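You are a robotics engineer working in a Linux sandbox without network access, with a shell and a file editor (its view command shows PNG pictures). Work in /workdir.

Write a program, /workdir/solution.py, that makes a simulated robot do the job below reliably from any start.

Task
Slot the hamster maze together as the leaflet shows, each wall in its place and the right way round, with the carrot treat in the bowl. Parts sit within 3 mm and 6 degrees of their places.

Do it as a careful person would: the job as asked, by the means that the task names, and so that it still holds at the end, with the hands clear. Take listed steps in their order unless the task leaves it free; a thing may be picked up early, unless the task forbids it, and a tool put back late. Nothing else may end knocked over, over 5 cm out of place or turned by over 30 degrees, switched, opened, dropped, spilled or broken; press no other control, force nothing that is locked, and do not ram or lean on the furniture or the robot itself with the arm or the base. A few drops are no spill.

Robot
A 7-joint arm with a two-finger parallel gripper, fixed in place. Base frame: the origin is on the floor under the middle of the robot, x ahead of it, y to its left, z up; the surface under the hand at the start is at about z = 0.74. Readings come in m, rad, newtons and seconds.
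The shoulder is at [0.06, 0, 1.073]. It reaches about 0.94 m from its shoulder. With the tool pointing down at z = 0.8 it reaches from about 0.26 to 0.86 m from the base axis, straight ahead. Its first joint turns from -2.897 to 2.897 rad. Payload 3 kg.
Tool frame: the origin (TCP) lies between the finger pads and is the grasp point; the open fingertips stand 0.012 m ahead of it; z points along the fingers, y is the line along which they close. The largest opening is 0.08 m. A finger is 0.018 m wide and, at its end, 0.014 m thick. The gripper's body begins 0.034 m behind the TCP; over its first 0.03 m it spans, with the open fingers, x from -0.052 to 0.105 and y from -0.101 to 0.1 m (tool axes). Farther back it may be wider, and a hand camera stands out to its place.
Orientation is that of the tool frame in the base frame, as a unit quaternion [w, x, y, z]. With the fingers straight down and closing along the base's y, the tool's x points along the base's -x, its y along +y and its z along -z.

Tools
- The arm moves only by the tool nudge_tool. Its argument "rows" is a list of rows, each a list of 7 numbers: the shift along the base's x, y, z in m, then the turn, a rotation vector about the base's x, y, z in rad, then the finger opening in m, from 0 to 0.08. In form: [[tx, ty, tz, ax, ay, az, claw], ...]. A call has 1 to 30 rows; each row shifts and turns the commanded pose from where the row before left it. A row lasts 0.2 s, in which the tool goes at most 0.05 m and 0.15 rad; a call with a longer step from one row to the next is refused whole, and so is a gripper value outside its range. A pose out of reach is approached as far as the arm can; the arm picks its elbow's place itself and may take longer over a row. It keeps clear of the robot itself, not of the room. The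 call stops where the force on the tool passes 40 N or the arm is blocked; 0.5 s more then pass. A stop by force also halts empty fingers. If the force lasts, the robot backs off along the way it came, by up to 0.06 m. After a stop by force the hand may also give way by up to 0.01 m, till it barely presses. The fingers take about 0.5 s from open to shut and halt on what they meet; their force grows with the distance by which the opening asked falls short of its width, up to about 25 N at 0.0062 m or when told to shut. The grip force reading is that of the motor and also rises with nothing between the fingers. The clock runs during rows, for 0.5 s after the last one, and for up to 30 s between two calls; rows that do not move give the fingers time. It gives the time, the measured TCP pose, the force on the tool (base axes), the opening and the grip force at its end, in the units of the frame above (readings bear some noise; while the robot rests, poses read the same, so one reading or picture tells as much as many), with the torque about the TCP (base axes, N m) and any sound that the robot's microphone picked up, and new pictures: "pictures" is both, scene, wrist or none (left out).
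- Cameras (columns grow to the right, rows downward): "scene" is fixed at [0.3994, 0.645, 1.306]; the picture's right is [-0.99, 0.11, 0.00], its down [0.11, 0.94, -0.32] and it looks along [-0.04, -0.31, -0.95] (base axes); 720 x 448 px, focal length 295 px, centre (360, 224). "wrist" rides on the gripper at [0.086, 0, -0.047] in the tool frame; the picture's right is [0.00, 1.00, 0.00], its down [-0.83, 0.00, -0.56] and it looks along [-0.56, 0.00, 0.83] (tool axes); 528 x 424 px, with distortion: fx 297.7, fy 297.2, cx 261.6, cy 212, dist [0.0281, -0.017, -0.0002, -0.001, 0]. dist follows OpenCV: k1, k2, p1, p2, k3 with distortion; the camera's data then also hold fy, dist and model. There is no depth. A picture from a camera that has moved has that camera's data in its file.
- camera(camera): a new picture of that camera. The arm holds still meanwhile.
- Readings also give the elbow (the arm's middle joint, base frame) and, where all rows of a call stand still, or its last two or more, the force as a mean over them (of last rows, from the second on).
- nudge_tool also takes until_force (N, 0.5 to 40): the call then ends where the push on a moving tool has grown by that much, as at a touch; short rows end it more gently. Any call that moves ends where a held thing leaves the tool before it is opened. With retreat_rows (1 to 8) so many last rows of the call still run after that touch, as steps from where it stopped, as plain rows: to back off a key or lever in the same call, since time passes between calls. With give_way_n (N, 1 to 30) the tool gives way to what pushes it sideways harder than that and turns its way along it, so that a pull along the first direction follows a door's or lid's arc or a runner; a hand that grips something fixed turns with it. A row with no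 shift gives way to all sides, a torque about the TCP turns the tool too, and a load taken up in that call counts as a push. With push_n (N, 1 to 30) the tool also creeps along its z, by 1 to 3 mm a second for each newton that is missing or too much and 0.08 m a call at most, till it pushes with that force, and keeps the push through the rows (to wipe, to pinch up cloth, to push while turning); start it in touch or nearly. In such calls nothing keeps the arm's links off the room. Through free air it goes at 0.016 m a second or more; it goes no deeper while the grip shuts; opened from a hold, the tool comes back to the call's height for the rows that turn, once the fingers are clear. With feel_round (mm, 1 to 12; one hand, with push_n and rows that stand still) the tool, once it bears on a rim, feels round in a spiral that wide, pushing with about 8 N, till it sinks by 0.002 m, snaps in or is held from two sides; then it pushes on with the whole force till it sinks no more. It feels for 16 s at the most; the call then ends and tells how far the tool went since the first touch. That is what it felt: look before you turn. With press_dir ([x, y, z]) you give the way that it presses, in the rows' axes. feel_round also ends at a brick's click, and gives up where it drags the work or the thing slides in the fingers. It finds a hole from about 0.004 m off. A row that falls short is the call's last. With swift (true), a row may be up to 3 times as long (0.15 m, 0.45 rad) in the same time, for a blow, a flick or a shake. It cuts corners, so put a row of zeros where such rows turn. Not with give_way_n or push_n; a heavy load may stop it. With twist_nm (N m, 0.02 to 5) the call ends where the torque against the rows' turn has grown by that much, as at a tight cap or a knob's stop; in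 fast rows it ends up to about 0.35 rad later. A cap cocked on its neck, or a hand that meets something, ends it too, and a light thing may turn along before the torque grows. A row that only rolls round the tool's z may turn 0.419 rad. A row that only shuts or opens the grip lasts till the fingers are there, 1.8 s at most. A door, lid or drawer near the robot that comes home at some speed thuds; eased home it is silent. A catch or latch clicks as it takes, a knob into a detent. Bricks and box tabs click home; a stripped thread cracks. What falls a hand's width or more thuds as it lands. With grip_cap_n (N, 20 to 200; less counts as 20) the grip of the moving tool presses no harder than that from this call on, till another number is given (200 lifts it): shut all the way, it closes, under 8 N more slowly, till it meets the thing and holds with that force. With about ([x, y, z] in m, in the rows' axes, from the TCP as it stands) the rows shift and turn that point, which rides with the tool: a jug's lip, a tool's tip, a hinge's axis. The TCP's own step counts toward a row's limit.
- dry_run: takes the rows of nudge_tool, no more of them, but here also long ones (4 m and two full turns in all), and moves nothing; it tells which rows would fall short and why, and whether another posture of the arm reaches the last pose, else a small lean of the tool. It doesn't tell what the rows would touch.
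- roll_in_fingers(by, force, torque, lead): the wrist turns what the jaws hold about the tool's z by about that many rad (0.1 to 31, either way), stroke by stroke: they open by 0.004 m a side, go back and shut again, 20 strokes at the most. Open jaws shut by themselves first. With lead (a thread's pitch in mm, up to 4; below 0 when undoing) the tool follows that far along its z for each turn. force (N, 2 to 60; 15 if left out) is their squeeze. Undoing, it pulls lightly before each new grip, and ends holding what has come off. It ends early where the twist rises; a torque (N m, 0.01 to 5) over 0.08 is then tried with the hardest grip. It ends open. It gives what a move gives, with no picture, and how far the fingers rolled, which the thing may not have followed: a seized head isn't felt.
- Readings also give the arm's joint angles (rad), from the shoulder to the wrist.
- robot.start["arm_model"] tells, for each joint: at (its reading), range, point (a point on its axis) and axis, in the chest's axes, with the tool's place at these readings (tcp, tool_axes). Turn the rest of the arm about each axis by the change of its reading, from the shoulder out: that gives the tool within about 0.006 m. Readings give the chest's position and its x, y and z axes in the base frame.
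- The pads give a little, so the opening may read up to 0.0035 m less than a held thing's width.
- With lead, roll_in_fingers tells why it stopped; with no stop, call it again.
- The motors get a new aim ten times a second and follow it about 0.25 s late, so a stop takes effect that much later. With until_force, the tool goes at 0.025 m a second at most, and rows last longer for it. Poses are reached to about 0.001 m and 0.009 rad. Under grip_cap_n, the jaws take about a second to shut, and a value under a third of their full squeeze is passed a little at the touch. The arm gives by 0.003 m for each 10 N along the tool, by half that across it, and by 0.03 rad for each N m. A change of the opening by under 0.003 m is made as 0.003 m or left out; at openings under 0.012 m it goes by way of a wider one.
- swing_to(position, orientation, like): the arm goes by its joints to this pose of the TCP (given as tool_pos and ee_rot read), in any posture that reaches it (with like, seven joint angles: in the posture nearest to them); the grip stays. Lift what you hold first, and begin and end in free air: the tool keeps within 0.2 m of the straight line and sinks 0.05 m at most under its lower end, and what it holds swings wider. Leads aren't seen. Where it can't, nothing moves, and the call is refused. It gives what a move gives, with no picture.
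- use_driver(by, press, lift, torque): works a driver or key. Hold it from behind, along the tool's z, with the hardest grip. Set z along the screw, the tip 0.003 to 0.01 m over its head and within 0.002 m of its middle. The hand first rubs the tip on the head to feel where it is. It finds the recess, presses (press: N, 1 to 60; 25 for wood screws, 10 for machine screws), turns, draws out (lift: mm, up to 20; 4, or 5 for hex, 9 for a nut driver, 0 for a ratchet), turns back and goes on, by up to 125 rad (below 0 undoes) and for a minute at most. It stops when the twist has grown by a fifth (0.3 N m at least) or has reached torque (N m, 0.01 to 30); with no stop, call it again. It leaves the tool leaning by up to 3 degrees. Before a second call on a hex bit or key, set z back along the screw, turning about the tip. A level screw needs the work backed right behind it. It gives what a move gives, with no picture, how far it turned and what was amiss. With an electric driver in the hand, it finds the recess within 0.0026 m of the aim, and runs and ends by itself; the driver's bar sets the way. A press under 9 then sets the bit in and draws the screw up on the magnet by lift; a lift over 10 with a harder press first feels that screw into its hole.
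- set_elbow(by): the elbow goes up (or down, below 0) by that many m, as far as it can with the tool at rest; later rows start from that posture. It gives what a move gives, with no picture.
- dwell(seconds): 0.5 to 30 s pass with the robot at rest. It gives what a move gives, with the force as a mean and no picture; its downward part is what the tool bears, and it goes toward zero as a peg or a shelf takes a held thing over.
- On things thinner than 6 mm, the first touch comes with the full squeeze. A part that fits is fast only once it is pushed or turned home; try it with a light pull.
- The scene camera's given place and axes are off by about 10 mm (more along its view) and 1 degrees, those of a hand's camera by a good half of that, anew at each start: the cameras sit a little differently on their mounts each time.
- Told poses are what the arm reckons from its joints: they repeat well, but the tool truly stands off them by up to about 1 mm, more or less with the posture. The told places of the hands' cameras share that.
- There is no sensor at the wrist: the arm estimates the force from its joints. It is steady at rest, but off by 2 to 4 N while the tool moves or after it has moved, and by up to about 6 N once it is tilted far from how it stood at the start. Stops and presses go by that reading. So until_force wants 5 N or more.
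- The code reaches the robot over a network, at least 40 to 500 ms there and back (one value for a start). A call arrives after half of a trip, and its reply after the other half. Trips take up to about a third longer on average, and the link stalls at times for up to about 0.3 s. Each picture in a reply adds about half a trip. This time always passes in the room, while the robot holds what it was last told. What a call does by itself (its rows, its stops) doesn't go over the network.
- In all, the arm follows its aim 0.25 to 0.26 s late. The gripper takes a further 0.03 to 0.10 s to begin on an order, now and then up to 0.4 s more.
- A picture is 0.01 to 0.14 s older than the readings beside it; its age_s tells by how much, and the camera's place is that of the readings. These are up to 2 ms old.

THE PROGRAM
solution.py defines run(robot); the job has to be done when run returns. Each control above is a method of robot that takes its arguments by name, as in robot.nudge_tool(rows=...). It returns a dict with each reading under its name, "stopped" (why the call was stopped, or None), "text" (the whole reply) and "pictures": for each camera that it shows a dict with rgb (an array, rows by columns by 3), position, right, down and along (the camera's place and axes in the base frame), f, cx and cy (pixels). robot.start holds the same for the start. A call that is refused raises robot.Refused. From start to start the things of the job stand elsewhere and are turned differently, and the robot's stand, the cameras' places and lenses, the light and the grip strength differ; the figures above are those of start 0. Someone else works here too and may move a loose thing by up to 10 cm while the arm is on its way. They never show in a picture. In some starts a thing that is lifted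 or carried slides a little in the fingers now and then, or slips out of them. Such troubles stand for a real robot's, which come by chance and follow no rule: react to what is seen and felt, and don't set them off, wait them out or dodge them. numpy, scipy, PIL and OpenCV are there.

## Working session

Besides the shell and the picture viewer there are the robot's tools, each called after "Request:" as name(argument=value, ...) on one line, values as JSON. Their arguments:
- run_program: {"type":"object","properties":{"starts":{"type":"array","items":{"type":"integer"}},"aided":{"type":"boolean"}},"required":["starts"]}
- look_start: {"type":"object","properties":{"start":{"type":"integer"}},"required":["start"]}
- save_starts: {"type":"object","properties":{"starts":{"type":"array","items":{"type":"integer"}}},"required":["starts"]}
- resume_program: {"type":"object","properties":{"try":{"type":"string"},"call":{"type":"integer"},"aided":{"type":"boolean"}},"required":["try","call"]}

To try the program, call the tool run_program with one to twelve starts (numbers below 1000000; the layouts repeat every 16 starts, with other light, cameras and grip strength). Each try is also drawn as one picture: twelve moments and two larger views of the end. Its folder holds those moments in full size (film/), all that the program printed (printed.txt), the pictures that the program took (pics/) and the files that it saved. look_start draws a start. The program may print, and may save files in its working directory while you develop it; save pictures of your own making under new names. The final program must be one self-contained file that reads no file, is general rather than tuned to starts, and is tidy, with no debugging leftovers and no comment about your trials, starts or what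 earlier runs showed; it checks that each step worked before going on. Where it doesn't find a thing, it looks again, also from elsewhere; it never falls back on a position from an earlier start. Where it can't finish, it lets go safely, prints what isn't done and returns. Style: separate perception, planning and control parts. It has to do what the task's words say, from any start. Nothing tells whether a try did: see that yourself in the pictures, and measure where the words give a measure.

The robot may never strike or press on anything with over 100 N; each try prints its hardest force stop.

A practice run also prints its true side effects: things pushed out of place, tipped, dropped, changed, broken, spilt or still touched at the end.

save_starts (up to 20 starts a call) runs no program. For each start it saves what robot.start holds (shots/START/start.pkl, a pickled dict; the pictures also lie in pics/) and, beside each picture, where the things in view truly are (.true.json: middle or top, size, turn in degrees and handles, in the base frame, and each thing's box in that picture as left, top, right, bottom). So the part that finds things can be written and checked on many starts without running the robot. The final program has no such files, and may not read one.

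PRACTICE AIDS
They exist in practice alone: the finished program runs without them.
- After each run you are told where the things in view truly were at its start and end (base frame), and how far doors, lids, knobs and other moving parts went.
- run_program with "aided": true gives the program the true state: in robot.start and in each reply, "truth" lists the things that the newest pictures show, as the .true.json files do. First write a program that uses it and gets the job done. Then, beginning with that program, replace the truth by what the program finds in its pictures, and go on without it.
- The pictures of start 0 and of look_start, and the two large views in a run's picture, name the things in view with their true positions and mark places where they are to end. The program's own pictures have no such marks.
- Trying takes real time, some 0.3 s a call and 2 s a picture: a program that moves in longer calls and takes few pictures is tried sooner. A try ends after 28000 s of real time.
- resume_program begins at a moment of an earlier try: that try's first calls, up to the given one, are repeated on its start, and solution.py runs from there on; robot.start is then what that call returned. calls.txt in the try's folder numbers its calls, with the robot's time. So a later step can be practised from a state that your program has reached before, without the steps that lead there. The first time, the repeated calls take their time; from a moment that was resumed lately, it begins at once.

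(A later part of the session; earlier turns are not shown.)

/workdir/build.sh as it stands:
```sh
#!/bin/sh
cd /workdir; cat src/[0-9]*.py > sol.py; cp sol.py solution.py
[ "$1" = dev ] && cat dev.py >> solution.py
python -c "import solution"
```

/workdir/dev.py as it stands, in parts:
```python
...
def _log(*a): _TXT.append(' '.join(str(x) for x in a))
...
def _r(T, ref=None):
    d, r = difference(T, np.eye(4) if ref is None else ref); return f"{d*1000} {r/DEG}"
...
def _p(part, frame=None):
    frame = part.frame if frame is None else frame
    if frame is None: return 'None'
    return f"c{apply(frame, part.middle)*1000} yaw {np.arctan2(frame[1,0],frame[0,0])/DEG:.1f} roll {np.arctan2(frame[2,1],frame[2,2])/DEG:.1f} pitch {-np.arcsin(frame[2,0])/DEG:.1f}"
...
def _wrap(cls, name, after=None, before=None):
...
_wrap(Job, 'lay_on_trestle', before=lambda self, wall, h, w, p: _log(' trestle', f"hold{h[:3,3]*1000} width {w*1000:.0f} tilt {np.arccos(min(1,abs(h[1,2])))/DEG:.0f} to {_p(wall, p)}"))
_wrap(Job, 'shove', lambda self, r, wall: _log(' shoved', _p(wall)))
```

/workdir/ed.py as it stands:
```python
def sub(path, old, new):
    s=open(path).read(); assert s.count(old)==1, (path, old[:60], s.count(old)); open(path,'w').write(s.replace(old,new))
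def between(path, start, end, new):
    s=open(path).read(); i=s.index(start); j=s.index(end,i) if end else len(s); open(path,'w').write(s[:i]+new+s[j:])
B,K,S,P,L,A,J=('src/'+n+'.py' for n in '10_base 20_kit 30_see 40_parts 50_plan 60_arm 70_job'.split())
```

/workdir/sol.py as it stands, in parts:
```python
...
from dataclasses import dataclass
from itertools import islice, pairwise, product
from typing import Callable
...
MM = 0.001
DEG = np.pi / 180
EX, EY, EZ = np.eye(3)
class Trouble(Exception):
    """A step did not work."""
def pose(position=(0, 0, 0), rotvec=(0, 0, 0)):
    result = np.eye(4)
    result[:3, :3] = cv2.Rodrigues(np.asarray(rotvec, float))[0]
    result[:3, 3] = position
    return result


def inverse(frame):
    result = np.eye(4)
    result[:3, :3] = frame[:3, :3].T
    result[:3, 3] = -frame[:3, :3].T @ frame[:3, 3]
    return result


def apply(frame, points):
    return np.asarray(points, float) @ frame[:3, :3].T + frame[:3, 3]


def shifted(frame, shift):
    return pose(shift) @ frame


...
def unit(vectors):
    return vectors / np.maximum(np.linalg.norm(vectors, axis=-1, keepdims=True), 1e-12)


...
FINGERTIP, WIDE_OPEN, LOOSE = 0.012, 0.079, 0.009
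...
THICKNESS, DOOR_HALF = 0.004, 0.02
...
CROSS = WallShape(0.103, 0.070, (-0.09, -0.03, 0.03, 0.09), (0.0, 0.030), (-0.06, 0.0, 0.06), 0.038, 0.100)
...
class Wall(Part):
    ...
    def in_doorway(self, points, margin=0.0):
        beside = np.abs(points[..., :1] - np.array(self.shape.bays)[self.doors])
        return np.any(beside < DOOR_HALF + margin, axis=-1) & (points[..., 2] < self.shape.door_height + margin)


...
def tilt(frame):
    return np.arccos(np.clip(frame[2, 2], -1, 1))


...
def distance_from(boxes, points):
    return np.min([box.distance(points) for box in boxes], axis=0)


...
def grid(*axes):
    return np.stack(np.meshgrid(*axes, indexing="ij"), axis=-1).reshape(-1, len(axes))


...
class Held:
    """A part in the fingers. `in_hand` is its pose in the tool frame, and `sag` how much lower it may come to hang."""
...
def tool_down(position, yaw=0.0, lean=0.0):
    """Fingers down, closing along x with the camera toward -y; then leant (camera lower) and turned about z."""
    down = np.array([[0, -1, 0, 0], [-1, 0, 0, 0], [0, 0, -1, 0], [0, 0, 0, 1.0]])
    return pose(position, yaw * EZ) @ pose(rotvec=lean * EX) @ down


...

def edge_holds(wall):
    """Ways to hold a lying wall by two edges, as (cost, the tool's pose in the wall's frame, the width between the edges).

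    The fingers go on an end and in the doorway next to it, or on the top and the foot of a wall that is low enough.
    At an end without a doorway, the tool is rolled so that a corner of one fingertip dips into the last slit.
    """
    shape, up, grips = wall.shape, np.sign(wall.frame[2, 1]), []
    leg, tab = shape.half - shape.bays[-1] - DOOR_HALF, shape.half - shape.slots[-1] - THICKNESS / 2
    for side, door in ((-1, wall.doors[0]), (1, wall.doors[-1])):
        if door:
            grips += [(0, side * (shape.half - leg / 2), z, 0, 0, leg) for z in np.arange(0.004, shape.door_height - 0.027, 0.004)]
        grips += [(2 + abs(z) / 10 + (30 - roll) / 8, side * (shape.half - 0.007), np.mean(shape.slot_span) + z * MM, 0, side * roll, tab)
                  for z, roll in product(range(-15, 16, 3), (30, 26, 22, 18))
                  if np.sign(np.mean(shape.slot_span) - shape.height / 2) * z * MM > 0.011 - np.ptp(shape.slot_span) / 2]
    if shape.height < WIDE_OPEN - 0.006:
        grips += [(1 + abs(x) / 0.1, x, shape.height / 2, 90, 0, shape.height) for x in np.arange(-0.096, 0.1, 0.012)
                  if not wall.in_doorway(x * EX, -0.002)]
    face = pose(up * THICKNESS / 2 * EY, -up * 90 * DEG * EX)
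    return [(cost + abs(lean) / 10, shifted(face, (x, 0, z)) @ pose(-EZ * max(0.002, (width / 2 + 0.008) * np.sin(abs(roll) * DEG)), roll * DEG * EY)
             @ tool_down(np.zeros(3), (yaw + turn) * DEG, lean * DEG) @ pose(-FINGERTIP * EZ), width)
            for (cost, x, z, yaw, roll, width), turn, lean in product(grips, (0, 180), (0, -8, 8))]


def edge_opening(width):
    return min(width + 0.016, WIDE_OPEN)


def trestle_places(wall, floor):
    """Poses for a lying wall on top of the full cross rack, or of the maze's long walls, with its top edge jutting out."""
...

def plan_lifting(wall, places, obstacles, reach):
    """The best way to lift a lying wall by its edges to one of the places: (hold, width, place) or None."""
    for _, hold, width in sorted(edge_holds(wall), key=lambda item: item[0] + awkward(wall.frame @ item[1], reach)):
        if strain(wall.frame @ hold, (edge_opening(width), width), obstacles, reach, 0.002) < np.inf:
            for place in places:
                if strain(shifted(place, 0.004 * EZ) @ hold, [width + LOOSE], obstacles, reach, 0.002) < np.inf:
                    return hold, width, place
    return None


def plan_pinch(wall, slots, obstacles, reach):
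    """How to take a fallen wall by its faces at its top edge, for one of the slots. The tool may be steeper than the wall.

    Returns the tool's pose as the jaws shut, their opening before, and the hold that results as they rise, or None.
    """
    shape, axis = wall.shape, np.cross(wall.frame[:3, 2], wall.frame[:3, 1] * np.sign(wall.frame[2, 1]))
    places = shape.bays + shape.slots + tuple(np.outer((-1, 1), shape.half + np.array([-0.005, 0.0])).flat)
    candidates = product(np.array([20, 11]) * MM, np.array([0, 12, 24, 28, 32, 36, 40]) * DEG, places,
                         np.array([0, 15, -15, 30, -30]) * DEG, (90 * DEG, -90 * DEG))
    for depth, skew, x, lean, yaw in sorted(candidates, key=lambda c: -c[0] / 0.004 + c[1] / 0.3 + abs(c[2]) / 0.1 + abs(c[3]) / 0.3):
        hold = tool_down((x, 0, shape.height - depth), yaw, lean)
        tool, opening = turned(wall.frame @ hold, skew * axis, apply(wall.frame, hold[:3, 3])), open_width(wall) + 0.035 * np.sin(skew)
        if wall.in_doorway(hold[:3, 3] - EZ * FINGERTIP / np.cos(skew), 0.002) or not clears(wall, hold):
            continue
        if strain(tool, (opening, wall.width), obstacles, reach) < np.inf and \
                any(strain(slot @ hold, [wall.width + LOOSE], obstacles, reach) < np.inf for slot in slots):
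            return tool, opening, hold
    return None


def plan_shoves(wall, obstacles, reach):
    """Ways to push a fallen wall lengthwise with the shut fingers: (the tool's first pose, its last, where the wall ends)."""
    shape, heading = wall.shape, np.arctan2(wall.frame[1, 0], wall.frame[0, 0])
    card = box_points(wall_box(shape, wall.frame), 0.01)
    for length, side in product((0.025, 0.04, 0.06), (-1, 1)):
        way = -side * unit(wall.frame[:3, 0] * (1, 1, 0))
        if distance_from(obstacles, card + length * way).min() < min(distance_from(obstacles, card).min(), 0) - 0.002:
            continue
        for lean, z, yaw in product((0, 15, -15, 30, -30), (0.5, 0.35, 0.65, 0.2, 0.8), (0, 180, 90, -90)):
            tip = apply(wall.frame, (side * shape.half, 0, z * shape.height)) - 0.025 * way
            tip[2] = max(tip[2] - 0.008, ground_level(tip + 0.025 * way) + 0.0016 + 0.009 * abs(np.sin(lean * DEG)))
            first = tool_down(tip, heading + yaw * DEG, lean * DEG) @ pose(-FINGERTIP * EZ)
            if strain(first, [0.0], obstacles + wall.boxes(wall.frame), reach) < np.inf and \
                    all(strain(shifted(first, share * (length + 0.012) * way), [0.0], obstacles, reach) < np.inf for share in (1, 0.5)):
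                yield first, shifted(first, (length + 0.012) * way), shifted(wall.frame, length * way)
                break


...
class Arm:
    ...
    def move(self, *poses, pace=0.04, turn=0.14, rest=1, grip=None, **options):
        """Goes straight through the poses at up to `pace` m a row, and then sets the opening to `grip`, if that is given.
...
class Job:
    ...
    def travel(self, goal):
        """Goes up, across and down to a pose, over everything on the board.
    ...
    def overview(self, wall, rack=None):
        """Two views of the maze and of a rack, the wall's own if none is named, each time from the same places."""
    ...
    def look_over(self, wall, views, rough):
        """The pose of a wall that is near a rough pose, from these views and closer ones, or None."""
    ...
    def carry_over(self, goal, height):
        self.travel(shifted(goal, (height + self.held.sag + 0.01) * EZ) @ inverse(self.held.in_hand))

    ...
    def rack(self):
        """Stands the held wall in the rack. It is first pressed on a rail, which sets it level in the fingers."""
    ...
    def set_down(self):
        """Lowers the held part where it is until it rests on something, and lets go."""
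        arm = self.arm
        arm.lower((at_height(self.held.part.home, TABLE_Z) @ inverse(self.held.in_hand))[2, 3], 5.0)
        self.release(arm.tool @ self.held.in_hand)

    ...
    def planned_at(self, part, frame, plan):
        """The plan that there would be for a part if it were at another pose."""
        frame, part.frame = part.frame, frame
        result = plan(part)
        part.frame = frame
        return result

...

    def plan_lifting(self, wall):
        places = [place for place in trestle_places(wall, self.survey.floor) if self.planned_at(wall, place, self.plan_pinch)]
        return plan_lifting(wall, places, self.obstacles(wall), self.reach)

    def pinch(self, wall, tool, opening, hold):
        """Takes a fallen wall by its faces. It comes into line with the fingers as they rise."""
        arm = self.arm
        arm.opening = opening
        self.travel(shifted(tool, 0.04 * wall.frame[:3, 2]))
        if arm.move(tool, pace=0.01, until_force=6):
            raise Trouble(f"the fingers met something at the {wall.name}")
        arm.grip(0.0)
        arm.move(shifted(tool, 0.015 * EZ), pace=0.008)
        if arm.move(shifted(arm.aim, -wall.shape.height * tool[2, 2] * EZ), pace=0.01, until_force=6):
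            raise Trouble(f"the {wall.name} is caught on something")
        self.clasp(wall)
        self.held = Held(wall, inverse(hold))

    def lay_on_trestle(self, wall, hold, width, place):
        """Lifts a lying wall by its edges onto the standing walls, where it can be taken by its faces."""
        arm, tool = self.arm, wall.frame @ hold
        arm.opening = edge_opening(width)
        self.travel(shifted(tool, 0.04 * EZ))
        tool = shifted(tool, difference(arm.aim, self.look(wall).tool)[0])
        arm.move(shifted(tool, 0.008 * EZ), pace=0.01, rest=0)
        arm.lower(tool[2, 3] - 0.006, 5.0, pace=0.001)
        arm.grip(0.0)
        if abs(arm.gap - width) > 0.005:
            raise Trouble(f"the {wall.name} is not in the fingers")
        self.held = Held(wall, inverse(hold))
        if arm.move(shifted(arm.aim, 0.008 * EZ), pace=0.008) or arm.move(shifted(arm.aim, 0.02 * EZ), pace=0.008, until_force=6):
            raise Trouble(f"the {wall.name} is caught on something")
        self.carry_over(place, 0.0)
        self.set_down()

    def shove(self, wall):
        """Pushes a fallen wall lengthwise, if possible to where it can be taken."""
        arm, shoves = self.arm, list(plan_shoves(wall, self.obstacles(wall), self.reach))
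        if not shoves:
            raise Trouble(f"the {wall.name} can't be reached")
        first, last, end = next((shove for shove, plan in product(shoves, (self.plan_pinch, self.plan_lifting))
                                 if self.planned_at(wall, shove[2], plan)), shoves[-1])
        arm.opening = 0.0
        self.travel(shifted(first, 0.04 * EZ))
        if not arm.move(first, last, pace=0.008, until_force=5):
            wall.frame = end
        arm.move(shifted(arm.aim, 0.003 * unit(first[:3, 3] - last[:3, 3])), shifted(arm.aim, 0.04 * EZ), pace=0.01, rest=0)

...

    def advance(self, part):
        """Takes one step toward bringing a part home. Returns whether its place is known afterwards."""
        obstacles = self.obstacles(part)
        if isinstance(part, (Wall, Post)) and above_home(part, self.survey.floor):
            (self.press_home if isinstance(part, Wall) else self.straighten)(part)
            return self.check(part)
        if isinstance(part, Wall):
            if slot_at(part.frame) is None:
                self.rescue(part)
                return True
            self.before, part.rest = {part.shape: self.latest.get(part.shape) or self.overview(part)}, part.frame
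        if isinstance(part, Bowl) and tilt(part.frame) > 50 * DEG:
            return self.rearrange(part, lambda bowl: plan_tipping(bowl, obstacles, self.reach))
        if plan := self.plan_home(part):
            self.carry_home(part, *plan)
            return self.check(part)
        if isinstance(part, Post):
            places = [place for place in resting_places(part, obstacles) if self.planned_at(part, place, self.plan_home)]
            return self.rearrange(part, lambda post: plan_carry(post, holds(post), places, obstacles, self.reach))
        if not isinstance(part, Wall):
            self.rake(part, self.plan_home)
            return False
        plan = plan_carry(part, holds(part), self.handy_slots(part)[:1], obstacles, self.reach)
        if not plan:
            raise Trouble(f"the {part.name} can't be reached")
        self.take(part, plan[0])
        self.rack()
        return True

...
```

```bash
cd /workdir; cat src/40_parts.py
```

```text
def hues(rgb):
    """The logarithms of red to green and of blue to green."""
    logs = np.log(np.maximum(rgb, 0) + 4)
    return np.stack([logs[..., 0] - logs[..., 1], logs[..., 2] - logs[..., 1]], axis=-1)


def colour_mask(part, rgb):
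    """The pixels that have the colour of a bowl, a carrot or a post's head."""
    rgb = cv2.GaussianBlur(rgb, (0, 0), 1.1)
    red, blue = np.moveaxis(hues(rgb), -1, 0)
    if isinstance(part, Bowl):
        return ndimage.binary_fill_holes((blue - red > 0.33) & (blue > 0.06))
    if isinstance(part, Carrot):
        wood = np.median(rgb[(red > 0) & (red < 0.4) & (np.abs(blue + 0.45) < 0.25)], axis=0)
        glossy = (red > hues(wood)[0] + 0.22) & (blue < -0.7 * red) & (blue > -1.6) & (rgb[..., 0] > 0.6 * wood[0])
        return glossy | (red > 0.6) & (blue < -0.65)
    return (red > 0.9) & (blue > -0.7) if part.colour == "red" else (red < -0.35) & (blue < -0.25)


def ground_spots(part, view):
    """Middles of the coloured patches that may be the bowl or the carrot, the likeliest first."""
    height, area = (BOWL_HEIGHT, 0.001) if isinstance(part, Bowl) else (CARROT_SIDE, 0.0003)
    mask = colour_mask(part, view.picture.rgb)
    if not mask.any():
        return []
    ground = view.picture.on_level(view.eye, np.argwhere(mask)[:, ::-1], BOARD_Z + height / 2)
    mask[mask] = ~hidden([Box(box.frame, box.half + 0.003) for box in view.blockers], view.eye, ground)
    labels, count = ndimage.label(ndimage.binary_opening(mask, iterations=2))
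    found = []
    for label in range(1, count + 1):
        hull = cv2.convexHull(np.argwhere(labels == label)[:, ::-1].astype(np.int32))
        pixels = np.argwhere(cv2.fillConvexPoly(np.zeros(mask.shape, np.uint8), hull, 1))[:, ::-1]
        point = view.picture.on_level(view.eye, pixels.mean(axis=0), BOARD_Z + height / 2)[0]
        point = view.picture.on_level(view.eye, pixels.mean(axis=0), ground_level(point) + height / 2)[0]
        depth = apply(inverse(view.eye), point)[2]
        misfit = abs(np.log(len(pixels) * depth ** 2 / view.picture.focal.prod() / area))
        if misfit < 1.3 and on_table(point):
            found.append((misfit, point))
    return [point for _, point in sorted(found, key=lambda item: item[0])]


def head_spots(post, alike, view, other):
    """Points at which both views show a patch of the colour of a post's head, not counting the walls that look `alike`."""
    def roundness(view):
        mask = colour_mask(post, view.picture.rgb)
        if mask.any():
            mask[mask] = ~hidden(alike, view.eye, view.picture.on_level(view.eye, np.argwhere(mask)[:, ::-1], TABLE_Z))
        return cv2.GaussianBlur(np.float32(mask), (0, 0), 4) - cv2.GaussianBlur(np.float32(mask), (0, 0), 12)

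    first, second, found = roundness(view), roundness(other), []
    for row, column in np.argwhere((first == ndimage.maximum_filter(first, 11)) & (first > 0.15)):
        line = np.linspace(*(view.picture.on_level(view.eye, (column, row), z)[0] for z in (TABLE_Z, 0.13)), 150)
        free = view.shows(line) & other.shows(line) & (distance_from(view.blockers, line) > 0.002)
        votes = sample(second, other.picture.project(other.eye, line)[None])[0] * free
        if votes.max() > 0.15 and on_table(line[np.argmax(votes)]):
            found.append((-votes.max() - first[row, column], line[np.argmax(votes)]))
    return [point for _, point in sorted(found, key=lambda item: item[0])]


@dataclass
class Cue:
    """Edges to look for in an image of a view. `outline` gives them for a camera place in the part's frame."""
    view: View
    image: np.ndarray
    outline: Callable
    contrast: float


def fit_pose(cues, starts, spread, pivot, reaches=(5, 3, 2)):
    """Fits a part's pose to its edges. From each start it may shift and turn about the pivot by about `spread`.

    Returns the best pose and the share of its edges that were found.
    """
    def frame_of(p):
        return start @ pose(p[:3] + pivot, p[3:6]) @ pose(np.negative(pivot))

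    def misses(p):
        back = inverse(frame_of(p))
        return np.concatenate([e.misses(back @ cue.view.eye) for e, cue in zip(edges, cues)])

    results = []
    for start in starts:
        fit = np.zeros(6)
        for reach in reaches:
            frame = frame_of(fit)
            edges = [cue.view.edges(cue.image, frame, cue.outline(apply(inverse(frame), cue.view.eye[:3, 3])),
                                    reach, cue.contrast) for cue in cues]
            fit = robust_fit(misses, fit, np.maximum(spread, 1e-7), max(0.25 * reach, 0.5))
        good = np.sum(np.exp(-0.5 * (misses(fit) / 0.7) ** 2))
        results.append((frame_of(fit), good / max(sum(e.sought for e in edges), 20)))
    return max(results, key=lambda result: result[1])


def likeliest(cues, frames, shifts, count):
    """Of all the frames, each moved by all the shifts, those whose outlines lie best on the pictures' edges."""
    scores = np.zeros((len(frames), len(shifts)))
    for cue in cues:
        picture, eye = cue.view.picture, cue.view.eye
        slopes = [cv2.Sobel(cv2.GaussianBlur(cue.image, (0, 0), 1.3), -1, *way) / 8 for way in ((1, 0), (0, 1))]
        for row, frame in zip(scores, frames):
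            outline = cue.outline(apply(inverse(frame), eye[:3, 3])).moved(frame)
            outline = outline.only(cue.view.shows(outline.points))
            if len(outline.points):
                pixels = picture.project(eye, outline.points + shifts[:, None])
                slope = sum(np.atleast_3d(sample(image, pixels)) * normal[:, None]
                            for image, normal in zip(slopes, outline.normals(picture, eye).T))
                slope = slope[..., 0] if cue.image.ndim == 2 else np.linalg.norm(slope, axis=2)
                row += np.tanh(slope / (2 * cue.contrast)).sum(axis=1)
    found = []
    for _ in range(count):
        k, j = np.unravel_index(np.argmax(scores), scores.shape)
        scores[k, np.linalg.norm(shifts - shifts[j], axis=1) < 0.005] = -np.inf
        found.append(shifted(frames[k], shifts[j]))
    return found


def grid(*axes):
    return np.stack(np.meshgrid(*axes, indexing="ij"), axis=-1).reshape(-1, len(axes))


AROUND = grid(np.arange(-14, 15, 2), np.arange(-14, 15, 2), (-4, 0, 4)) * MM


def round_sides(eye, low, high, count):
    """The two lines that bound a round piece, from a (radius, z) to a higher one, as seen from a point."""
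    (r0, z0), (r1, z1) = low, high
    facing = unit(eye * (1, 1, 0))
    cos = np.clip((r0 + (r1 - r0) * (eye[2] - z0) / (z1 - z0)) / np.linalg.norm(eye[:2]), -0.9, 0.9)
    outs = [cos * facing + way * np.sqrt(1 - cos ** 2) * np.cross(EZ, facing) for way in (-1, 1)]
    return Outline.join([Outline.line(r0 * out + z0 * EZ, r1 * out + z1 * EZ, -out, count) for out in outs])


def round_end(eye, radius, z, inward, count):
    """The arc that bounds the end of a round piece as seen from a point; the piece lies `inward` along z of it."""
    ring = Outline.circle((0, 0, z), radius, 3 * count, -1)
    return ring.only(ring.toward @ unit(eye * (1, 1, 0)) * np.sign((eye[2] - z) * inward) < -0.5)


def bowl_cues(view):
    def rim(eye):
        if eye[2] < BOWL_HEIGHT:
            return round_end(eye, BOWL_RADIUS, BOWL_HEIGHT, -1, 14)
        top = (0, 0, BOWL_HEIGHT)
        return Outline.join([Outline.circle(top, BOWL_BORE, 40), Outline.circle(top, BOWL_RADIUS, 40, -1)])

    def body(eye):
        return Outline.join([round_end(eye, BOWL_FOOT, 0.0008, 1, 16),
                             round_sides(eye, (BOWL_FOOT, 0.002), (BOWL_FOOT, 0.010), 6),
                             round_sides(eye, (BOWL_RADIUS, 0.018), (BOWL_RADIUS, 0.026), 4)])

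    return [Cue(view, view.picture.rgb @ np.float32([-0.4, 0, 1]), rim, 2.0), Cue(view, view.picture.rgb, body, 4.0)]


def carrot_cues(view):
    def outline(eye):
        half, parts = CARROT_SIDE / 2, []
        for along, a, b in ((EX, EY, EZ), (EY, EZ, EX), (EZ, EX, EY)):
            for one, other in ((a, b), (a, -b), (-a, b), (-a, -b)):
                if (eye @ one > half) != (eye @ other > half):
                    middle = (one + other) * half
                    parts.append(Outline.line(middle - 0.8 * half * along, middle + 0.8 * half * along, -one - other, 7))
        return Outline.join(parts)

    red, green, _ = cv2.split(view.picture.rgb)
    return [Cue(view, np.clip((red - green) / (red + green + 15), 0.05, 0.4), outline, 0.025)]


def post_cues(view):
    def body(eye):
        neck, shoulder = POST_HEAD_SPAN
        return Outline.join([round_sides(eye, (POST_RADIUS, 0.016), (POST_RADIUS, 0.085), 14),
                             round_end(eye, POST_HEAD_RADIUS, neck, 1, 10),
                             round_sides(eye, (POST_HEAD_RADIUS, neck + 0.001), (POST_HEAD_RADIUS, shoulder - 0.001), 3),
                             round_sides(eye, (0.0060, shoulder + 0.003), (0.0027, POST_HEIGHT - 0.001), 5),
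                             round_end(eye, 0.002, POST_HEIGHT, -1, 6)])

    def tip(eye):
        return Outline.join([round_end(eye, POST_RADIUS, 0.0013, 1, 12),
                             round_sides(eye, (POST_RADIUS, 0.003), (POST_RADIUS, 0.016), 5)])

    return [Cue(view, view.picture.rgb, body, 4.0), Cue(view, view.picture.rgb @ np.float32([1, 0, -1.5]), tip, 2.0)]


def wall_profile(shape):
    """The straight edges of a wall without its doorways, in the wall's middle plane."""
    half, height, (low, high) = shape.half, shape.height, shape.slot_span
    joints = np.r_[-half, shape.slots, half]
    parts = [Outline.line((side * half, 0, 0.003), (side * half, 0, height - 0.003), -side * EX, 10) for side in (-1, 1)]
    parts += [Outline.line((slot + side * 0.0023, 0, low + 0.005), (slot + side * 0.0023, 0, high - 0.005), side * EX, 4)
              for slot in shape.slots for side in (-1, 1)]
    for left, right in zip(joints[:-1], joints[1:]):
        count = round((right - left) / 0.012)
        parts.append(Outline.line((left + 0.004, 0, height), (right - 0.004, 0, height), -EZ, count))
    return Outline.join(parts)


def wall_cues(view, shape, profile=None):
    profile = profile or wall_profile(shape)

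    def outline(eye):
        cut_hidden = np.sign(np.sum((eye - profile.points) * profile.toward, axis=1))
        return Outline(profile.points + np.outer(cut_hidden * np.sign(eye[1]) * THICKNESS / 2, EY),
                       profile.along, profile.toward)

    return [Cue(view, view.picture.rgb, outline, 5.0)]


def cues_of(part, views):
    if isinstance(part, Wall):
        return [cue for view in views for cue in wall_cues(view, part.shape)]
    return [cue for view in views for cue in {Bowl: bowl_cues, Carrot: carrot_cues, Post: post_cues}[type(part)](view)]


def locate_bowl(bowl, views, middle):
    """The bowl near a point. It may stand askew, as over the board's edge, or lie on its side."""
    def best(leans):
        starts = likeliest(cues, [pose(middle, lean) @ pose(-bowl.middle) for lean in leans], AROUND, 8)
        return fit_pose(cues, starts, (0.005, 0.005, 0.004, 0.2, 0.2, 0), bowl.middle)

    cues, ways = cues_of(bowl, views), Outline.circle(np.zeros(3), 1, 24).points
    frame, share = best([0 * EX, *25 * DEG * ways[::3]])
    if share < 0.55:
        frame, share = max((frame, share), best([np.pi * EX, *90 * DEG * ways]), key=lambda result: result[1])
    level = ground_level(frame[:3, 3])
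    if tilt(frame) < 8 * DEG and abs(frame[2, 3] - level) < 0.004:
        rim = apply(frame, (0, 0, BOWL_HEIGHT))
        return fit_pose(cues, [pose((*rim[:2], level))], (0.003, 0.003, 0.0002, 0, 0, 0), bowl.middle, (3, 2))
    return axis_frame(frame[:3, 3], frame[:3, 2]), share


def locate_carrot(carrot, views, middle):
    """The carrot near a point: flat on the ground, unless it fits much better askew."""
    cues, turns = cues_of(carrot, views), np.outer((0, 22, 45, 67), EZ) * DEG
    starts = likeliest(cues, [pose(middle, turn) for turn in turns], AROUND, 4)
    free = fit_pose(cues, starts, (0.004, 0.004, 0.004, 0.2, 0.2, 0.4), carrot.middle)
    middle = np.r_[free[0][:2, 3], ground_level(free[0][:3, 3]) + CARROT_SIDE / 2]
    flat = fit_pose(cues, [pose(middle, turn) for turn in turns], (0.004, 0.004, 0.0005, 0, 0, 0.4), carrot.middle)
    return flat if flat[1] > 0.75 * free[1] else free


def locate_post(post, views, head):
    """A post whose head is near a point. It may stand, lean or lie; its shaft shows as a bar that leads off the head."""
    ways = np.vstack([Outline.circle(np.sin(rise) * EZ, np.cos(rise), int(180 * np.cos(rise)) + 1).points
                      for rise in np.arange(-90, 21, 2) * DEG])
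    shafts = head + ways[:, None] * np.linspace(0.018, 0.1, 21)[:, None]
    room = distance_from(views[0].blockers + fixed_boxes(), shafts)
    rests = (room[:, :-4].min(axis=1) > 0) & (room[:, 8:].min(axis=1) < 0.01) & (shafts[:, -1, 2] > TABLE_Z - 0.004)
    ways, shafts = ways[rests], shafts[rests]
    if not rests.any():
        return pose(head), 0.0
    scores = np.zeros(len(ways))
    for view in views:
        image = cv2.GaussianBlur(np.log(view.picture.rgb + 10), (0, 0), 1.5)
        aside = 1.8 * POST_RADIUS * unit(np.cross(ways[:, None], shafts - view.eye[:3, 3]))
        left, middle, right = (sample(image, view.picture.project(view.eye, shafts + k * aside)) for k in (-1, 0, 1))
        contrast = np.minimum(np.linalg.norm(middle - left, axis=2), np.linalg.norm(middle - right, axis=2))
        woody = np.exp(-0.5 * np.sum(((middle[..., ::2] - middle[..., 1:2] - SHAFT_HUE) / (0.25, 0.45)) ** 2, axis=2))
        scores += np.sum(np.where(view.shows(shafts), np.tanh(contrast / 0.3) * woody, 0.4), axis=1)
    starts, pivot = [], POST_HEAD_Z * EZ
    for _ in range(8):
        way = ways[np.argmax(scores)]
        scores[ways @ way > np.cos(5 * DEG)] = 0
        starts.append(axis_frame(head, -way) @ pose(-pivot))
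    frame, share = fit_pose(cues_of(post, views), starts, (0.004, 0.004, 0.004, 0.05, 0.05, 0), pivot, (6, 3, 2))
    return axis_frame(frame[:3, 3], frame[:3, 2]), share


def confirm(part, views, frame):
    """A part at a pose where it was left. A post may also lean, and a bowl may have stuck a little above it."""
    cues = cues_of(part, views)
    if isinstance(part, Wall):
        return fit_pose(cues, [frame], (0.001, 0.0005, 0.0003, 0.02, 0.002, 0.002), np.zeros(3), (2, 2))
    step, rises, play = (0.5, [0], 0.0005) if isinstance(part, Post) else (1, range(0, 14, 2), 0.003)
    leaning = [frame @ pose(rotvec=lean * step * DEG) for lean in grid(*[np.arange(-4 / step, 4.1 / step)] * 2, [0])]
    starts = [frame] + likeliest(cues, leaning, np.outer(rises, MM * EZ), 4)
    return fit_pose(cues, starts, (play, play, play, 0.03, 0.03, 0), np.zeros(3))


def carrot_in_bowl(carrot, view, bowl):
    """Whether enough orange shows in the mouth of the bowl."""
    mouth = np.vstack([Outline.circle(BOWL_HEIGHT * EZ, radius, count).points
                       for radius, count in ((0.003, 6), (0.007, 14), (0.011, 22))])
    pixels = view.picture.project(view.eye, apply(bowl, mouth))
    return sample(colour_mask(carrot, view.picture.rgb).astype(np.float32), pixels[None]).mean() > 0.1


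def face_points(frame, eye, xs, zs):
    """Points on the face of a wall that is turned to the camera."""
    side = np.sign(apply(inverse(frame), eye[:3, 3])[1]) * (THICKNESS / 2 + 1e-4)
    return apply(frame, np.stack(np.meshgrid(xs, side, zs), axis=-1).reshape(-1, 3))


def wall_colour(view, shape, frame):
    xs = np.add.outer(shape.bays, (-0.015, -0.005, 0.005, 0.015)).ravel()
    points = face_points(frame, view.eye, xs, shape.height - np.array([0.008, 0.013]))
    return hues(np.median(view.colours(points), axis=0))


def right_way_round(wall, view, frame):
    """The wall's pose, or that pose turned end for end, whichever puts its doorways where they show."""
    shape, marks = wall.shape, []
    for bay in shape.bays:
        z = shape.door_height - np.array([0.005, 0.008, 0.011])
        door, card = (np.log(np.maximum(view.colours(face_points(frame, view.eye, bay + np.array(xs), z)), 0) + 4)
                      for xs in ((-0.006, 0.0, 0.006), (-0.024, 0.024)))
        change = np.median(door, axis=0) - np.median(card, axis=0)
        marks.append(np.linalg.norm(change - 0.7 * change.mean()))
    turned_round = np.dot(marks, wall.doors[::-1]) > np.dot(marks, wall.doors) + 0.15
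    return frame @ pose(rotvec=np.pi * EZ) if turned_round else frame


def place_in_slot(views, shape, slot):
    """Finds how far along its slot a racked wall stands, by its ends and slits."""
    profile = wall_profile(shape)
    profile = profile.only((profile.along[:, 2] > 0.5) & (profile.points[:, 2] > RAIL_Z - BOARD_Z))
    starts = [slot @ pose(shift * MM * EX) for shift in range(-36, 37, 6)]
    found, share = fit_pose([cue for view in views for cue in wall_cues(view, shape, profile)], starts,
                            (0.005, 0.0003, 0, 0.01, 0, 0), np.zeros(3), (4, 2))
    return slot @ pose((inverse(slot) @ found)[0, 3] * EX), share


def still_there(wall, views, before):
    """Whether the band above a wall's doorways looks as it did in the earlier views, at the place the wall came from."""
    shape, changes = wall.shape, []
    for view, then in zip(views, before):
        points = face_points(wall.rest, view.eye, np.add.outer(shape.bays, np.arange(-0.024, 0.025, 0.004)).ravel(),
                             np.linspace(shape.door_height + 0.004, shape.height - 0.004, 6))
        now, earlier = (np.log(np.maximum(each.colours(points), 0) + 10) - np.log(np.median(each.picture.rgb) + 10)
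                        for each in (view, then))
        changes += list(np.abs(now - earlier).max(axis=1)[view.shows(points) & then.shows(points)])
    return np.sum(np.array(changes) < 0.2) > 0.4 * len(changes)


def new_paint(wall, view, before):
    """For each pixel, how much it looks like a wall's paint and unlike the same place in an earlier view (0 to 1).

    Where a brown or white wall stood then, a change tells little, as wood and paper look much the same.
    """
    now, then = (cv2.GaussianBlur(each.picture.rgb, (0, 0), 1.2) for each in (view, before))
    ground = view.picture.on_level(view.eye, view.picture.pixels, 0.0).reshape(now.shape)
    change = np.log(now + 10) - np.log(np.maximum(sample(then, before.picture.project(before.eye, ground)), 0) + 10)
    change -= np.median(change, axis=(0, 1))
    change = np.tanh((np.linalg.norm(change - 0.7 * change.mean(axis=2, keepdims=True), axis=2) / 0.08) ** 2)
    if wall.colour in ("brown", "white"):
        change[hidden([wall_box(wall.shape, wall.rest, 0.004)], view.eye, ground)] = 0.35
    paint = np.array(PAINTS[wall.colour])
    misfit = np.min([np.linalg.norm(hues(now) - gloss * paint, axis=2) for gloss in (0.55, 0.8, 1.1)], axis=0)
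    return change * np.exp(-(misfit / (0.2 + 0.15 * np.linalg.norm(paint))) ** 4)


def search_wall(wall, views, before):
    """The rough pose of a wall that has come to a new place since two earlier views.

    Poses are drawn at random, and again and again around those whose card covers the new paint best.
    """
    shape, random = wall.shape, np.random.default_rng(0)
    points = grid(np.linspace(-1, 1, 29) * (shape.half + 0.005), [0], np.linspace(-0.005, shape.height + 0.005, 7))
    card = (wall_box(shape, np.eye(4)).distance(points) < 0) & ~wall.in_doorway(points)
    paints, depths = [new_paint(wall, *pair) for pair in zip(views, before)], [view.depths() for view in views]

    def scores(middles, turns):
        places = middles[:, None] + np.einsum("nij,mj->nmi", turns.as_matrix(), points - wall.middle)
        total = -np.sum(card & (places[..., 2] < TABLE_Z), axis=1)
        for view, paint, depth in zip(views, paints, depths):
            column, row = np.moveaxis(np.int32(np.clip(view.picture.project(view.eye, places) + 0.5, 0, view.picture.size - 1)), -1, 0)
            seen = np.linalg.norm(places - view.eye[:3, 3], axis=2) < depth[row, column] + 0.004
            total = total + np.sum(np.where(card, seen * (paint[row, column] - 0.3), -0.7 * paint[row, column]), axis=1)
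        return total

    patches = cv2.GaussianBlur(paints[0], (0, 0), 6).ravel() ** 4
    pixels = views[0].picture.pixels.reshape(-1, 2)[random.choice(len(patches), 12000, p=patches / patches.sum())]
    middles = views[0].picture.on_level(views[0].eye, pixels, random.uniform(TABLE_Z, 0.08, (len(pixels), 1)))
    turns = Rotation.from_euler("xz", random.uniform(-np.pi, np.pi, (len(pixels), 2)))
    for spread in 0.7 ** np.arange(9):
        best = np.argsort(-scores(middles, turns))[:int(20 + 280 * spread)]
        middles, turns = middles[np.resize(best, 4000)], turns[np.resize(best, 4000)]
        noise = spread * random.normal(size=(4000, 6)) * (np.arange(4000) >= len(best))[:, None]
        middles, turns = middles + 0.012 * noise[:, :3], turns * Rotation.from_rotvec(noise[:, 3:] * (0.3, 0.08, 0.08))
    return pose(middles[0], turns[0].as_rotvec()) @ pose(-wall.middle)


def locate_wall(wall, views, rough):
    """A wall near a rough pose, whichever way up and round it is."""
    shape = wall.shape
    feet = np.sort(np.r_[-shape.half, shape.half, np.add.outer(np.array(shape.bays)[wall.doors], (-DOOR_HALF, DOOR_HALF)).ravel()])
    lines = [Outline.line((left + 0.003, 0, 0), (right - 0.003, 0, 0), EZ, round((right - left) / 0.014))
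             for left, right in feet.reshape(-1, 2)]
    lines += [Outline.line((x, 0, 0.003), (x, 0, shape.door_height - 0.02), (-1) ** (k + 1) * EX, 3) for k, x in enumerate(feet[1:-1])]
    lines += [Outline.line((bay - 0.005, 0, shape.door_height), (bay + 0.005, 0, shape.door_height), EZ, 3)
              for bay in np.array(shape.bays)[wall.doors]]
    cues = [cue for view in views for cue in wall_cues(view, shape, Outline.join([wall_profile(shape)] + lines))]
    turns = [Rotation.from_euler("xz", turn, degrees=True).as_rotvec()
             for turn in product(np.add.outer((0, 180), range(-24, 25, 6)).ravel(), (0, 180))]
    frames = [rough @ pose(wall.middle, turn) @ pose(-wall.middle) for turn in turns]
    starts = likeliest(cues, frames, grid(*[np.arange(-6, 7, 3)] * 2, np.arange(-9, 10, 3)) * MM, 8)
    return fit_pose(cues, starts, (0.005, 0.005, 0.005, 0.1, 0.03, 0.03), wall.middle)


def clamped(part, frame):
    """A part's pose in the tool frame as the closing jaws leave it: in their middle, with its y across them."""
    up = unit(frame[:3, 2] * (1, 0, 1))
    across = EY * (np.sign(frame[1, 1]) if isinstance(part, Wall) else 1)
    result = pose(frame[:3, 3] * (1, 0, 1))
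    result[:3, :3] = np.array([np.cross(across, up), across, up]).T
    return result


def as_held(part, frame, hold):
    """A part's pose, turned about its own z as `clamped` will turn it for this hold."""
    return frame @ hold @ clamped(part, inverse(hold))


class Held:
    """A part in the fingers. `in_hand` is its pose in the tool frame, and `sag` how much lower it may come to hang."""

    sag = 0.018

    def __init__(self, part, in_hand):
        self.part = part
        self.in_hand = self.gripped = in_hand
        self.pivot = inverse(self.gripped)[:3, 3]

    def slid(self, along, up, turn):
        return self.gripped @ pose(self.pivot + (along, 0, up), turn * EY) @ pose(-self.pivot)

    def measure(self, view):
        """Brings `in_hand` up to date. Returns False if the part has moved too far to be followed."""
        return True


class HeldRound(Held):
    """Follows a bowl or a post in the fingers by its edges."""

    def measure(self, view):
        def fit(starts, spread):
            return fit_pose(cues, [view.tool @ start for start in starts], spread, self.pivot)

        cues = cues_of(self.part, [view])
        turns = np.arange(-9, 10, 3) if isinstance(self.part, Post) else (-8, 0, 8)
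        frame, share = fit([self.gripped], (0.0007, 0.0003, 0.0007, 0.01, 0.01, 0))
        if share < 0.75:
            moved = fit([self.in_hand] + [self.slid(0, up * MM, turn * DEG) for up in range(-15, 4, 3) for turn in turns],
                        (0.0015, 0.0003, 0.0015, 0.01, 0.03, 0))
            if moved[1] > share + 0.1:
                frame, share = moved
        if share > 0.3:
            self.in_hand = inverse(view.tool) @ frame
        self.share = share
        return True


class HeldWall(Held):
    """Follows a wall in the fingers by the pattern of its corrugated top edge, which the camera sees from close by."""

    sag = 0.04

    def __init__(self, part, in_hand, view):
        super().__init__(part, in_hand)
        shape = part.shape
        self.camera = inverse(view.tool) @ view.eye
        xs = np.arange(-shape.half + 0.003, shape.half - 0.003, 0.0004)
        self.strip = np.stack(np.meshgrid(xs, np.array([-1.1, 0, 1.1]) * MM, shape.height), axis=-1)[:, :, 0]
        pixels = view.picture.project(self.camera, apply(self.gripped, self.strip))
        keep = view.picture.contains(pixels[1], 6) & (np.abs(xs - self.pivot[0]) > 0.014)
        if shape is LONG:
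            keep &= np.min(np.abs(xs[:, None] - shape.slots), axis=1) > 0.006
        self.strip = self.strip[:, keep]
        self.slide = np.zeros(3)
        self.pattern = self.read(view.picture, self.slide[None])[0][0]

    def read(self, picture, slides):
        """The top edge's pattern for each slide (along, up, turn), and where it lies in the picture."""
        x, y, z = np.moveaxis(self.strip - self.pivot, -1, 0)
        along, up, turn = slides.T[..., None, None]
        cos, sin = np.cos(turn), np.sin(turn)
        points = np.stack(np.broadcast_arrays(along + cos * x + sin * z, y, up - sin * x + cos * z), axis=-1)
        pixels = picture.project(self.camera, apply(self.gripped, points + self.pivot))
        grey = np.log(cv2.GaussianBlur(picture.rgb.sum(axis=2), (0, 0), 1.0) + 20)
        values = sample(grey, pixels.reshape(len(slides), -1, 2)).reshape(pixels.shape[:-1])
        return values - ndimage.gaussian_filter1d(values, 12, axis=2), picture.contains(pixels)

    def likeness(self, picture, slides):
        values, inside = self.read(picture, slides)
        a, b = values * inside, self.pattern * inside
        match = np.sum(a * b, axis=(1, 2)) / np.sqrt(np.sum(a * a, axis=(1, 2)) * np.sum(b * b, axis=(1, 2)) + 1e-9)
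        return match * np.minimum(inside.mean(axis=(1, 2)) + 0.25, 1)

    def measure(self, view):
        def best(slides):
            likeness = self.likeness(view.picture, slides)
            score = likeness - np.minimum(0.03 * np.linalg.norm(slides[:, :2], axis=1) / MM, 0.06)
            return slides[np.argmax(score)], likeness[np.argmax(score)]

        slide, likeness = best(np.vstack([grid([0], [0], np.arange(-6, 6, 0.1) * DEG), self.slide]))
        for scale in (0.4, 0.3, 0.3, 0.2, 0.1, 0.05):
            slide, likeness = best(slide + scale * grid(*[np.arange(-2, 3)] * 3) * (MM, MM, DEG))
        self.share = likeness
        if likeness < 0.75 or np.abs(slide[:2]).max() > 0.002:
            self.sag = 0.12
            return False
        self.slide, self.in_hand = slide, self.slid(*slide)
        return True


def follow(part, view):
    """Begins to follow a part that has just been gripped, as far as the camera can see it.

    A post that is gripped by its neck needs no following, as its head keeps it from sliding.
    """
    in_hand = clamped(part, inverse(view.tool) @ part.frame)
    by_neck = isinstance(part, Post) and view.picture.gap < POST_RADIUS + POST_HEAD_RADIUS
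    if by_neck or isinstance(part, Carrot) or not in_sight(part, inverse(in_hand)):
        return Held(part, in_hand)
    return HeldWall(part, in_hand, view) if isinstance(part, Wall) else HeldRound(part, in_hand)


def in_sight(part, hold):
    """Whether the camera has a good view of a wall's top edge or a post's shaft, when the part is held like this."""
    if isinstance(part, Wall):
        return abs(hold[2, 0]) < 5 * DEG and hold[0, 3] * hold[0, 0] < 0.062
    return not isinstance(part, Post) or hold[2, 0] < 5 * DEG
```

View /workdir/v/a.png

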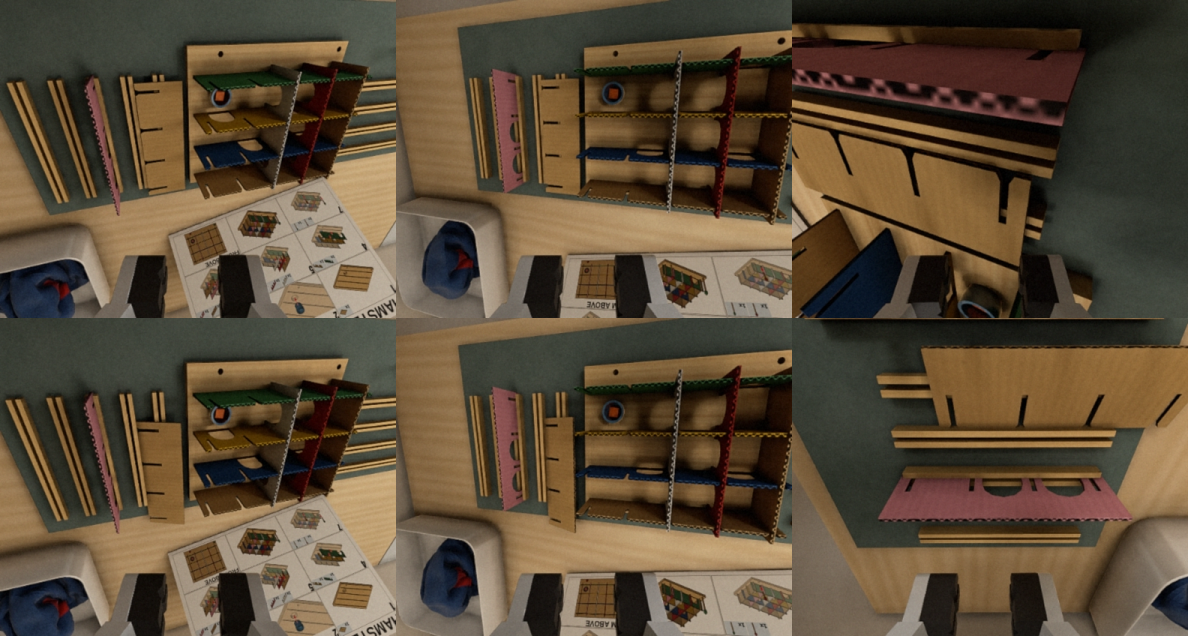

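```bash
cd /workdir; cp -r src old/src_ctx9a; cat t_pry.py; cat > e.py <<'EOF'
from ed import *
between(L, 'def edge_holds(wall):', 'def edge_opening', '''def edge_hold(wall, x, z, width, yaw=0, roll=0):
    """Holds of a lying wall by two edges that are `width` apart, on either side of the spot (x, z) on its face."""
    up, depth = np.sign(wall.frame[2, 1]), max(0.002, (width / 2 + 0.008) * np.sin(abs(roll) * DEG))
    tips = pose((x, up * THICKNESS / 2, z), -up * 90 * DEG * EX) @ pose(-depth * EZ, roll * DEG * EY)
    return [(abs(lean) / 10, tips @ tool_down(np.zeros(3), (yaw + turn) * DEG, lean * DEG) @ pose(-FINGERTIP * EZ), width)
            for turn, lean in product((0, 180), (0, -8, 8))]


def edge_holds(wall, _):
    """Firm ways to hold a lying wall, as (cost, the tool's pose in the wall's frame, the width between the fingers).

    The fingers go on an end and in the doorway next to it, or on the top and the foot of a wall that is low enough.
    """
    shape, found = wall.shape, []
    leg = shape.half - shape.bays[-1] - DOOR_HALF
    for (side, door), z in product(((-1, wall.doors[0]), (1, wall.doors[-1])), np.arange(0.004, shape.door_height - 0.027, 0.004)):
        if door:
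            found += edge_hold(wall, side * (shape.half - leg / 2), z, leg)
    for x in np.arange(-0.096, 0.1, 0.012):
        if shape.height < WIDE_OPEN - 0.006 and not wall.in_doorway(x * EX, -0.002):
            found += [(cost + 1 + abs(x) / 0.1, *rest) for cost, *rest in edge_hold(wall, x, shape.height / 2, shape.height, 90)]
    return found


def tab_holds(wall, obstacles):
    """Ways to hold a lying wall by the tab beyond its last slit, where it is borne up from below.

    The tool is rolled, and presses a corner of one fingertip into the slit.
    """
    shape, found = wall.shape, []
    card = grid(np.linspace(-shape.half, shape.half, 60), [0], np.linspace(0, shape.height, 25))
    borne = card[distance_from(obstacles, apply(wall.frame, card) - 0.005 * EZ) < 0.001]
    tab, middle = shape.half - shape.slots[-1] - THICKNESS / 2, np.mean(shape.slot_span)
    for side, off, roll in product((-1, 1), np.arange(-15, 16, 3) * MM, (30, 26, 22, 18)):
        around = borne[:, ::2] - (side * (shape.slots[-1] - 0.008), middle + off)
        if np.sign(middle - shape.height / 2) * off > 0.011 - np.ptp(shape.slot_span) / 2 and len(np.unique(around > 0, axis=0)) == 4:
            found += [(cost + abs(off) / 0.01 + (30 - roll) / 8, *rest)
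                      for cost, *rest in edge_hold(wall, side * (shape.half - 0.007), middle + off, tab, roll=side * roll)]
    return found


''')
sub(L, '''def plan_lifting(wall, places, obstacles, reach):''', '''def plan_lifting(wall, candidates, places, obstacles, reach):''')
sub(L, 'sorted(edge_holds(wall), key', 'sorted(candidates, key')
sub(L, 'product((0.025, 0.04, 0.06), (-1, 1))', 'product((0.025, 0.04, 0.06, 0.08), (-1, 1))')
between(J, '    def plan_lifting(self, wall):', '    def pinch(', '''    def plan_lifting(self, wall, holds_of):
        obstacles = self.obstacles(wall)
        if tilt(wall.frame) < 60 * DEG or not plan_lifting(wall, holds_of(wall, obstacles), [wall.frame], obstacles, self.reach):
            return None
        places = [place for place in trestle_places(wall, self.survey.floor) if self.planned_at(wall, place, self.plan_pinch)]
        return plan_lifting(wall, holds_of(wall, obstacles), places, obstacles, self.reach)

''')
sub(J, '''        self.held = Held(wall, inverse(hold))

    def lay_on''', '''        self.held = Held(wall, inverse(hold))
        self.rack()

    def lay_on''')
sub(J, '''"""Takes a fallen wall by its faces. It comes into line with the fingers as they rise."""''', '''"""Takes a fallen wall by its faces and stands it in the rack. It comes into line with the fingers as they rise."""''')
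sub(J, '''        self.carry_over(place, 0.0)
        self.set_down()
''', '''        self.carry_over(place, 0.0)
        self.set_down()
        self.follow_up(wall)
''')
between(J, '    def shove(self, wall):', '    def advance(', '''    def shove(self, wall, first, last, end):
        """Pushes a fallen wall lengthwise with the shut fingers."""
        arm = self.arm
        arm.opening = 0.0
        self.travel(shifted(first, 0.04 * EZ))
        if not arm.move(first, last, pace=0.008, until_force=5):
            wall.frame = end
        arm.move(shifted(arm.aim, 0.003 * unit(first[:3, 3] - last[:3, 3])), shifted(arm.aim, 0.04 * EZ), pace=0.01, rest=0)
        self.follow_up(wall)

    def follow_up(self, wall):
        frame = self.look_over(wall, [], wall.frame)
        if frame is None:
            raise Trouble(f"the {wall.name} is not where it was put")
        wall.frame = frame

    def rescue(self, wall):
        """Takes one step toward standing a fallen wall in its rack again: by the surest means, or a shove that allows it."""
        if CROSS not in self.before:
            self.before[CROSS] = self.overview(wall, CROSS)
        self.latest, shoves = {}, list(plan_shoves(wall, self.obstacles(wall), self.reach))
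        for plan, act in ((self.plan_pinch, self.pinch), (partial(self.plan_lifting, holds_of=edge_holds), self.lay_on_trestle),
                          (partial(self.plan_lifting, holds_of=tab_holds), self.lay_on_trestle)):
            if planned := plan(wall):
                return act(wall, *planned)
            for shove in shoves:
                if self.planned_at(wall, shove[2], plan):
                    return self.shove(wall, *shove)
        if not shoves:
            raise Trouble(f"the {wall.name} can't be reached")
        self.shove(wall, *shoves[-1])

''')
sub(B, 'from itertools', 'from functools import partial\nfrom itertools')
sub('dev.py', "_wrap(Job, 'shove', lambda self, r, wall: _log(' shoved', _p(wall)))", "_wrap(Job, 'shove', before=lambda self, wall, a, b, end: _log(' shove', _p(wall), 'to', _p(wall, end), 'tool', _r(a)))")
EOF
python e.py; ./build.sh; cat t_cf2.py | head -40
```

```text
from t_cf2 import *
class Rb: pass
def job_at(name, call):
    d=pickle.load(open(f'runs/{name}/log.pkl','rb')); rb=Rb(); rb.start=pickle.load(open(f'shots/{int(name.split("start")[1].split("_")[0])%16}/start.pkl','rb')); rb.start.update(d['start'])
    J=Job(rb); J.set_board(d['survey']['board']); J.survey=Rb(); J.survey.floor=np.eye(4)
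    for p,(f,rest,done) in zip(J.parts,d['state'][call]['frames']):
        p.frame,p.rest=f,rest
        if done: J.done.append(p)
    return J
def show(J,w):
    r=J.plan_pinch(w)
    if r: return f"PINCH hold{(r[2][:3,3]*1000).round()} lean {np.arcsin(-r[2][2,0])/DEG:.0f} roll {np.arccos(-r[0][2,2])/DEG:.0f}"
    r=J.plan_lifting(w)
    if r: return f"LIFT hold{(r[0][:3,3]*1000).round()} width {r[1]*1000:.0f} tilt {np.arccos(min(1,abs(r[0][1,2])))/DEG:.0f} to {(apply(r[2],w.middle)*1000).round()}"
    sh=list(plan_shoves(w,J.obstacles(w),J.reach))
    for s in sh:
        for plan in (J.plan_pinch,J.plan_lifting):
            if J.planned_at(w,s[2],plan): return f"SHOVE {((s[2]-w.frame)[:3,3]*1000).round()} then {plan.__name__}"
    return f'NONE {len(sh)}'
if __name__=='__main__':
  for name,call in (('024_start121',248),('024_start123',139),('036_start28',89)):
    J=job_at(name,call); w=next(p for p in J.parts if p not in J.done); t=time.time()
    print(w.name,(apply(w.frame,w.middle)*1000).round(),show(J,w),round(time.time()-t,1))
  for dx in (-0.012,-0.008): print(J.planned_at(w,shifted(w.frame,dx*EX),lambda w: show(J,w)))
from tl import *
import re
def load(f):
    R=Run.__new__(Run); R.dir=f; d=pickle.load(open(f+'/log.pkl','rb')); R.log=d['log']; R.sv=Survey.__new__(Survey); R.sv.floor=np.eye(4); R.sv.__dict__.update(d['survey']); return R
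if __name__=='__main__':
  for f in sorted(glob.glob('runs/021_start*')):
    txt=open(f+'/log.txt').read(); ms=list(re.finditer(r'confirm pic(\d+) (red|green) post (\S+) c\[(.*?)\]',txt))
    if not ms: continue
    R=load(f)
    for m in ms:
        k=int(m.group(1)); i=11 if m.group(2)=='red' else 12; part=R.parts(k)[i]
        views=[R.sv.sighted(R.view(j,i)) for j in (k-1,k)]; cues=cues_of(part,views); frame=part.home
        leaning=[frame@pose(rotvec=l*DEG) for l in grid(np.arange(-4,4.1,.5),np.arange(-4,4.1,.5),[0])]
        out=[]
        for zs in ([0],range(4,14,2)):
            st=likeliest(cues,leaning,np.outer(zs,MM*EZ),4)
            fr,sh=fit_pose(cues,st,(.0005,.0005,.0005 if zs==[0] else .004,.03,.03,0),np.zeros(3))
            out.append(f"{sh:.2f} {(apply(fr,part.middle)-apply(frame,part.middle))*1000}")
        print(f[-3:],m.group(2)[0],m.group(3),m.group(4)[-6:],'|',*out)
```

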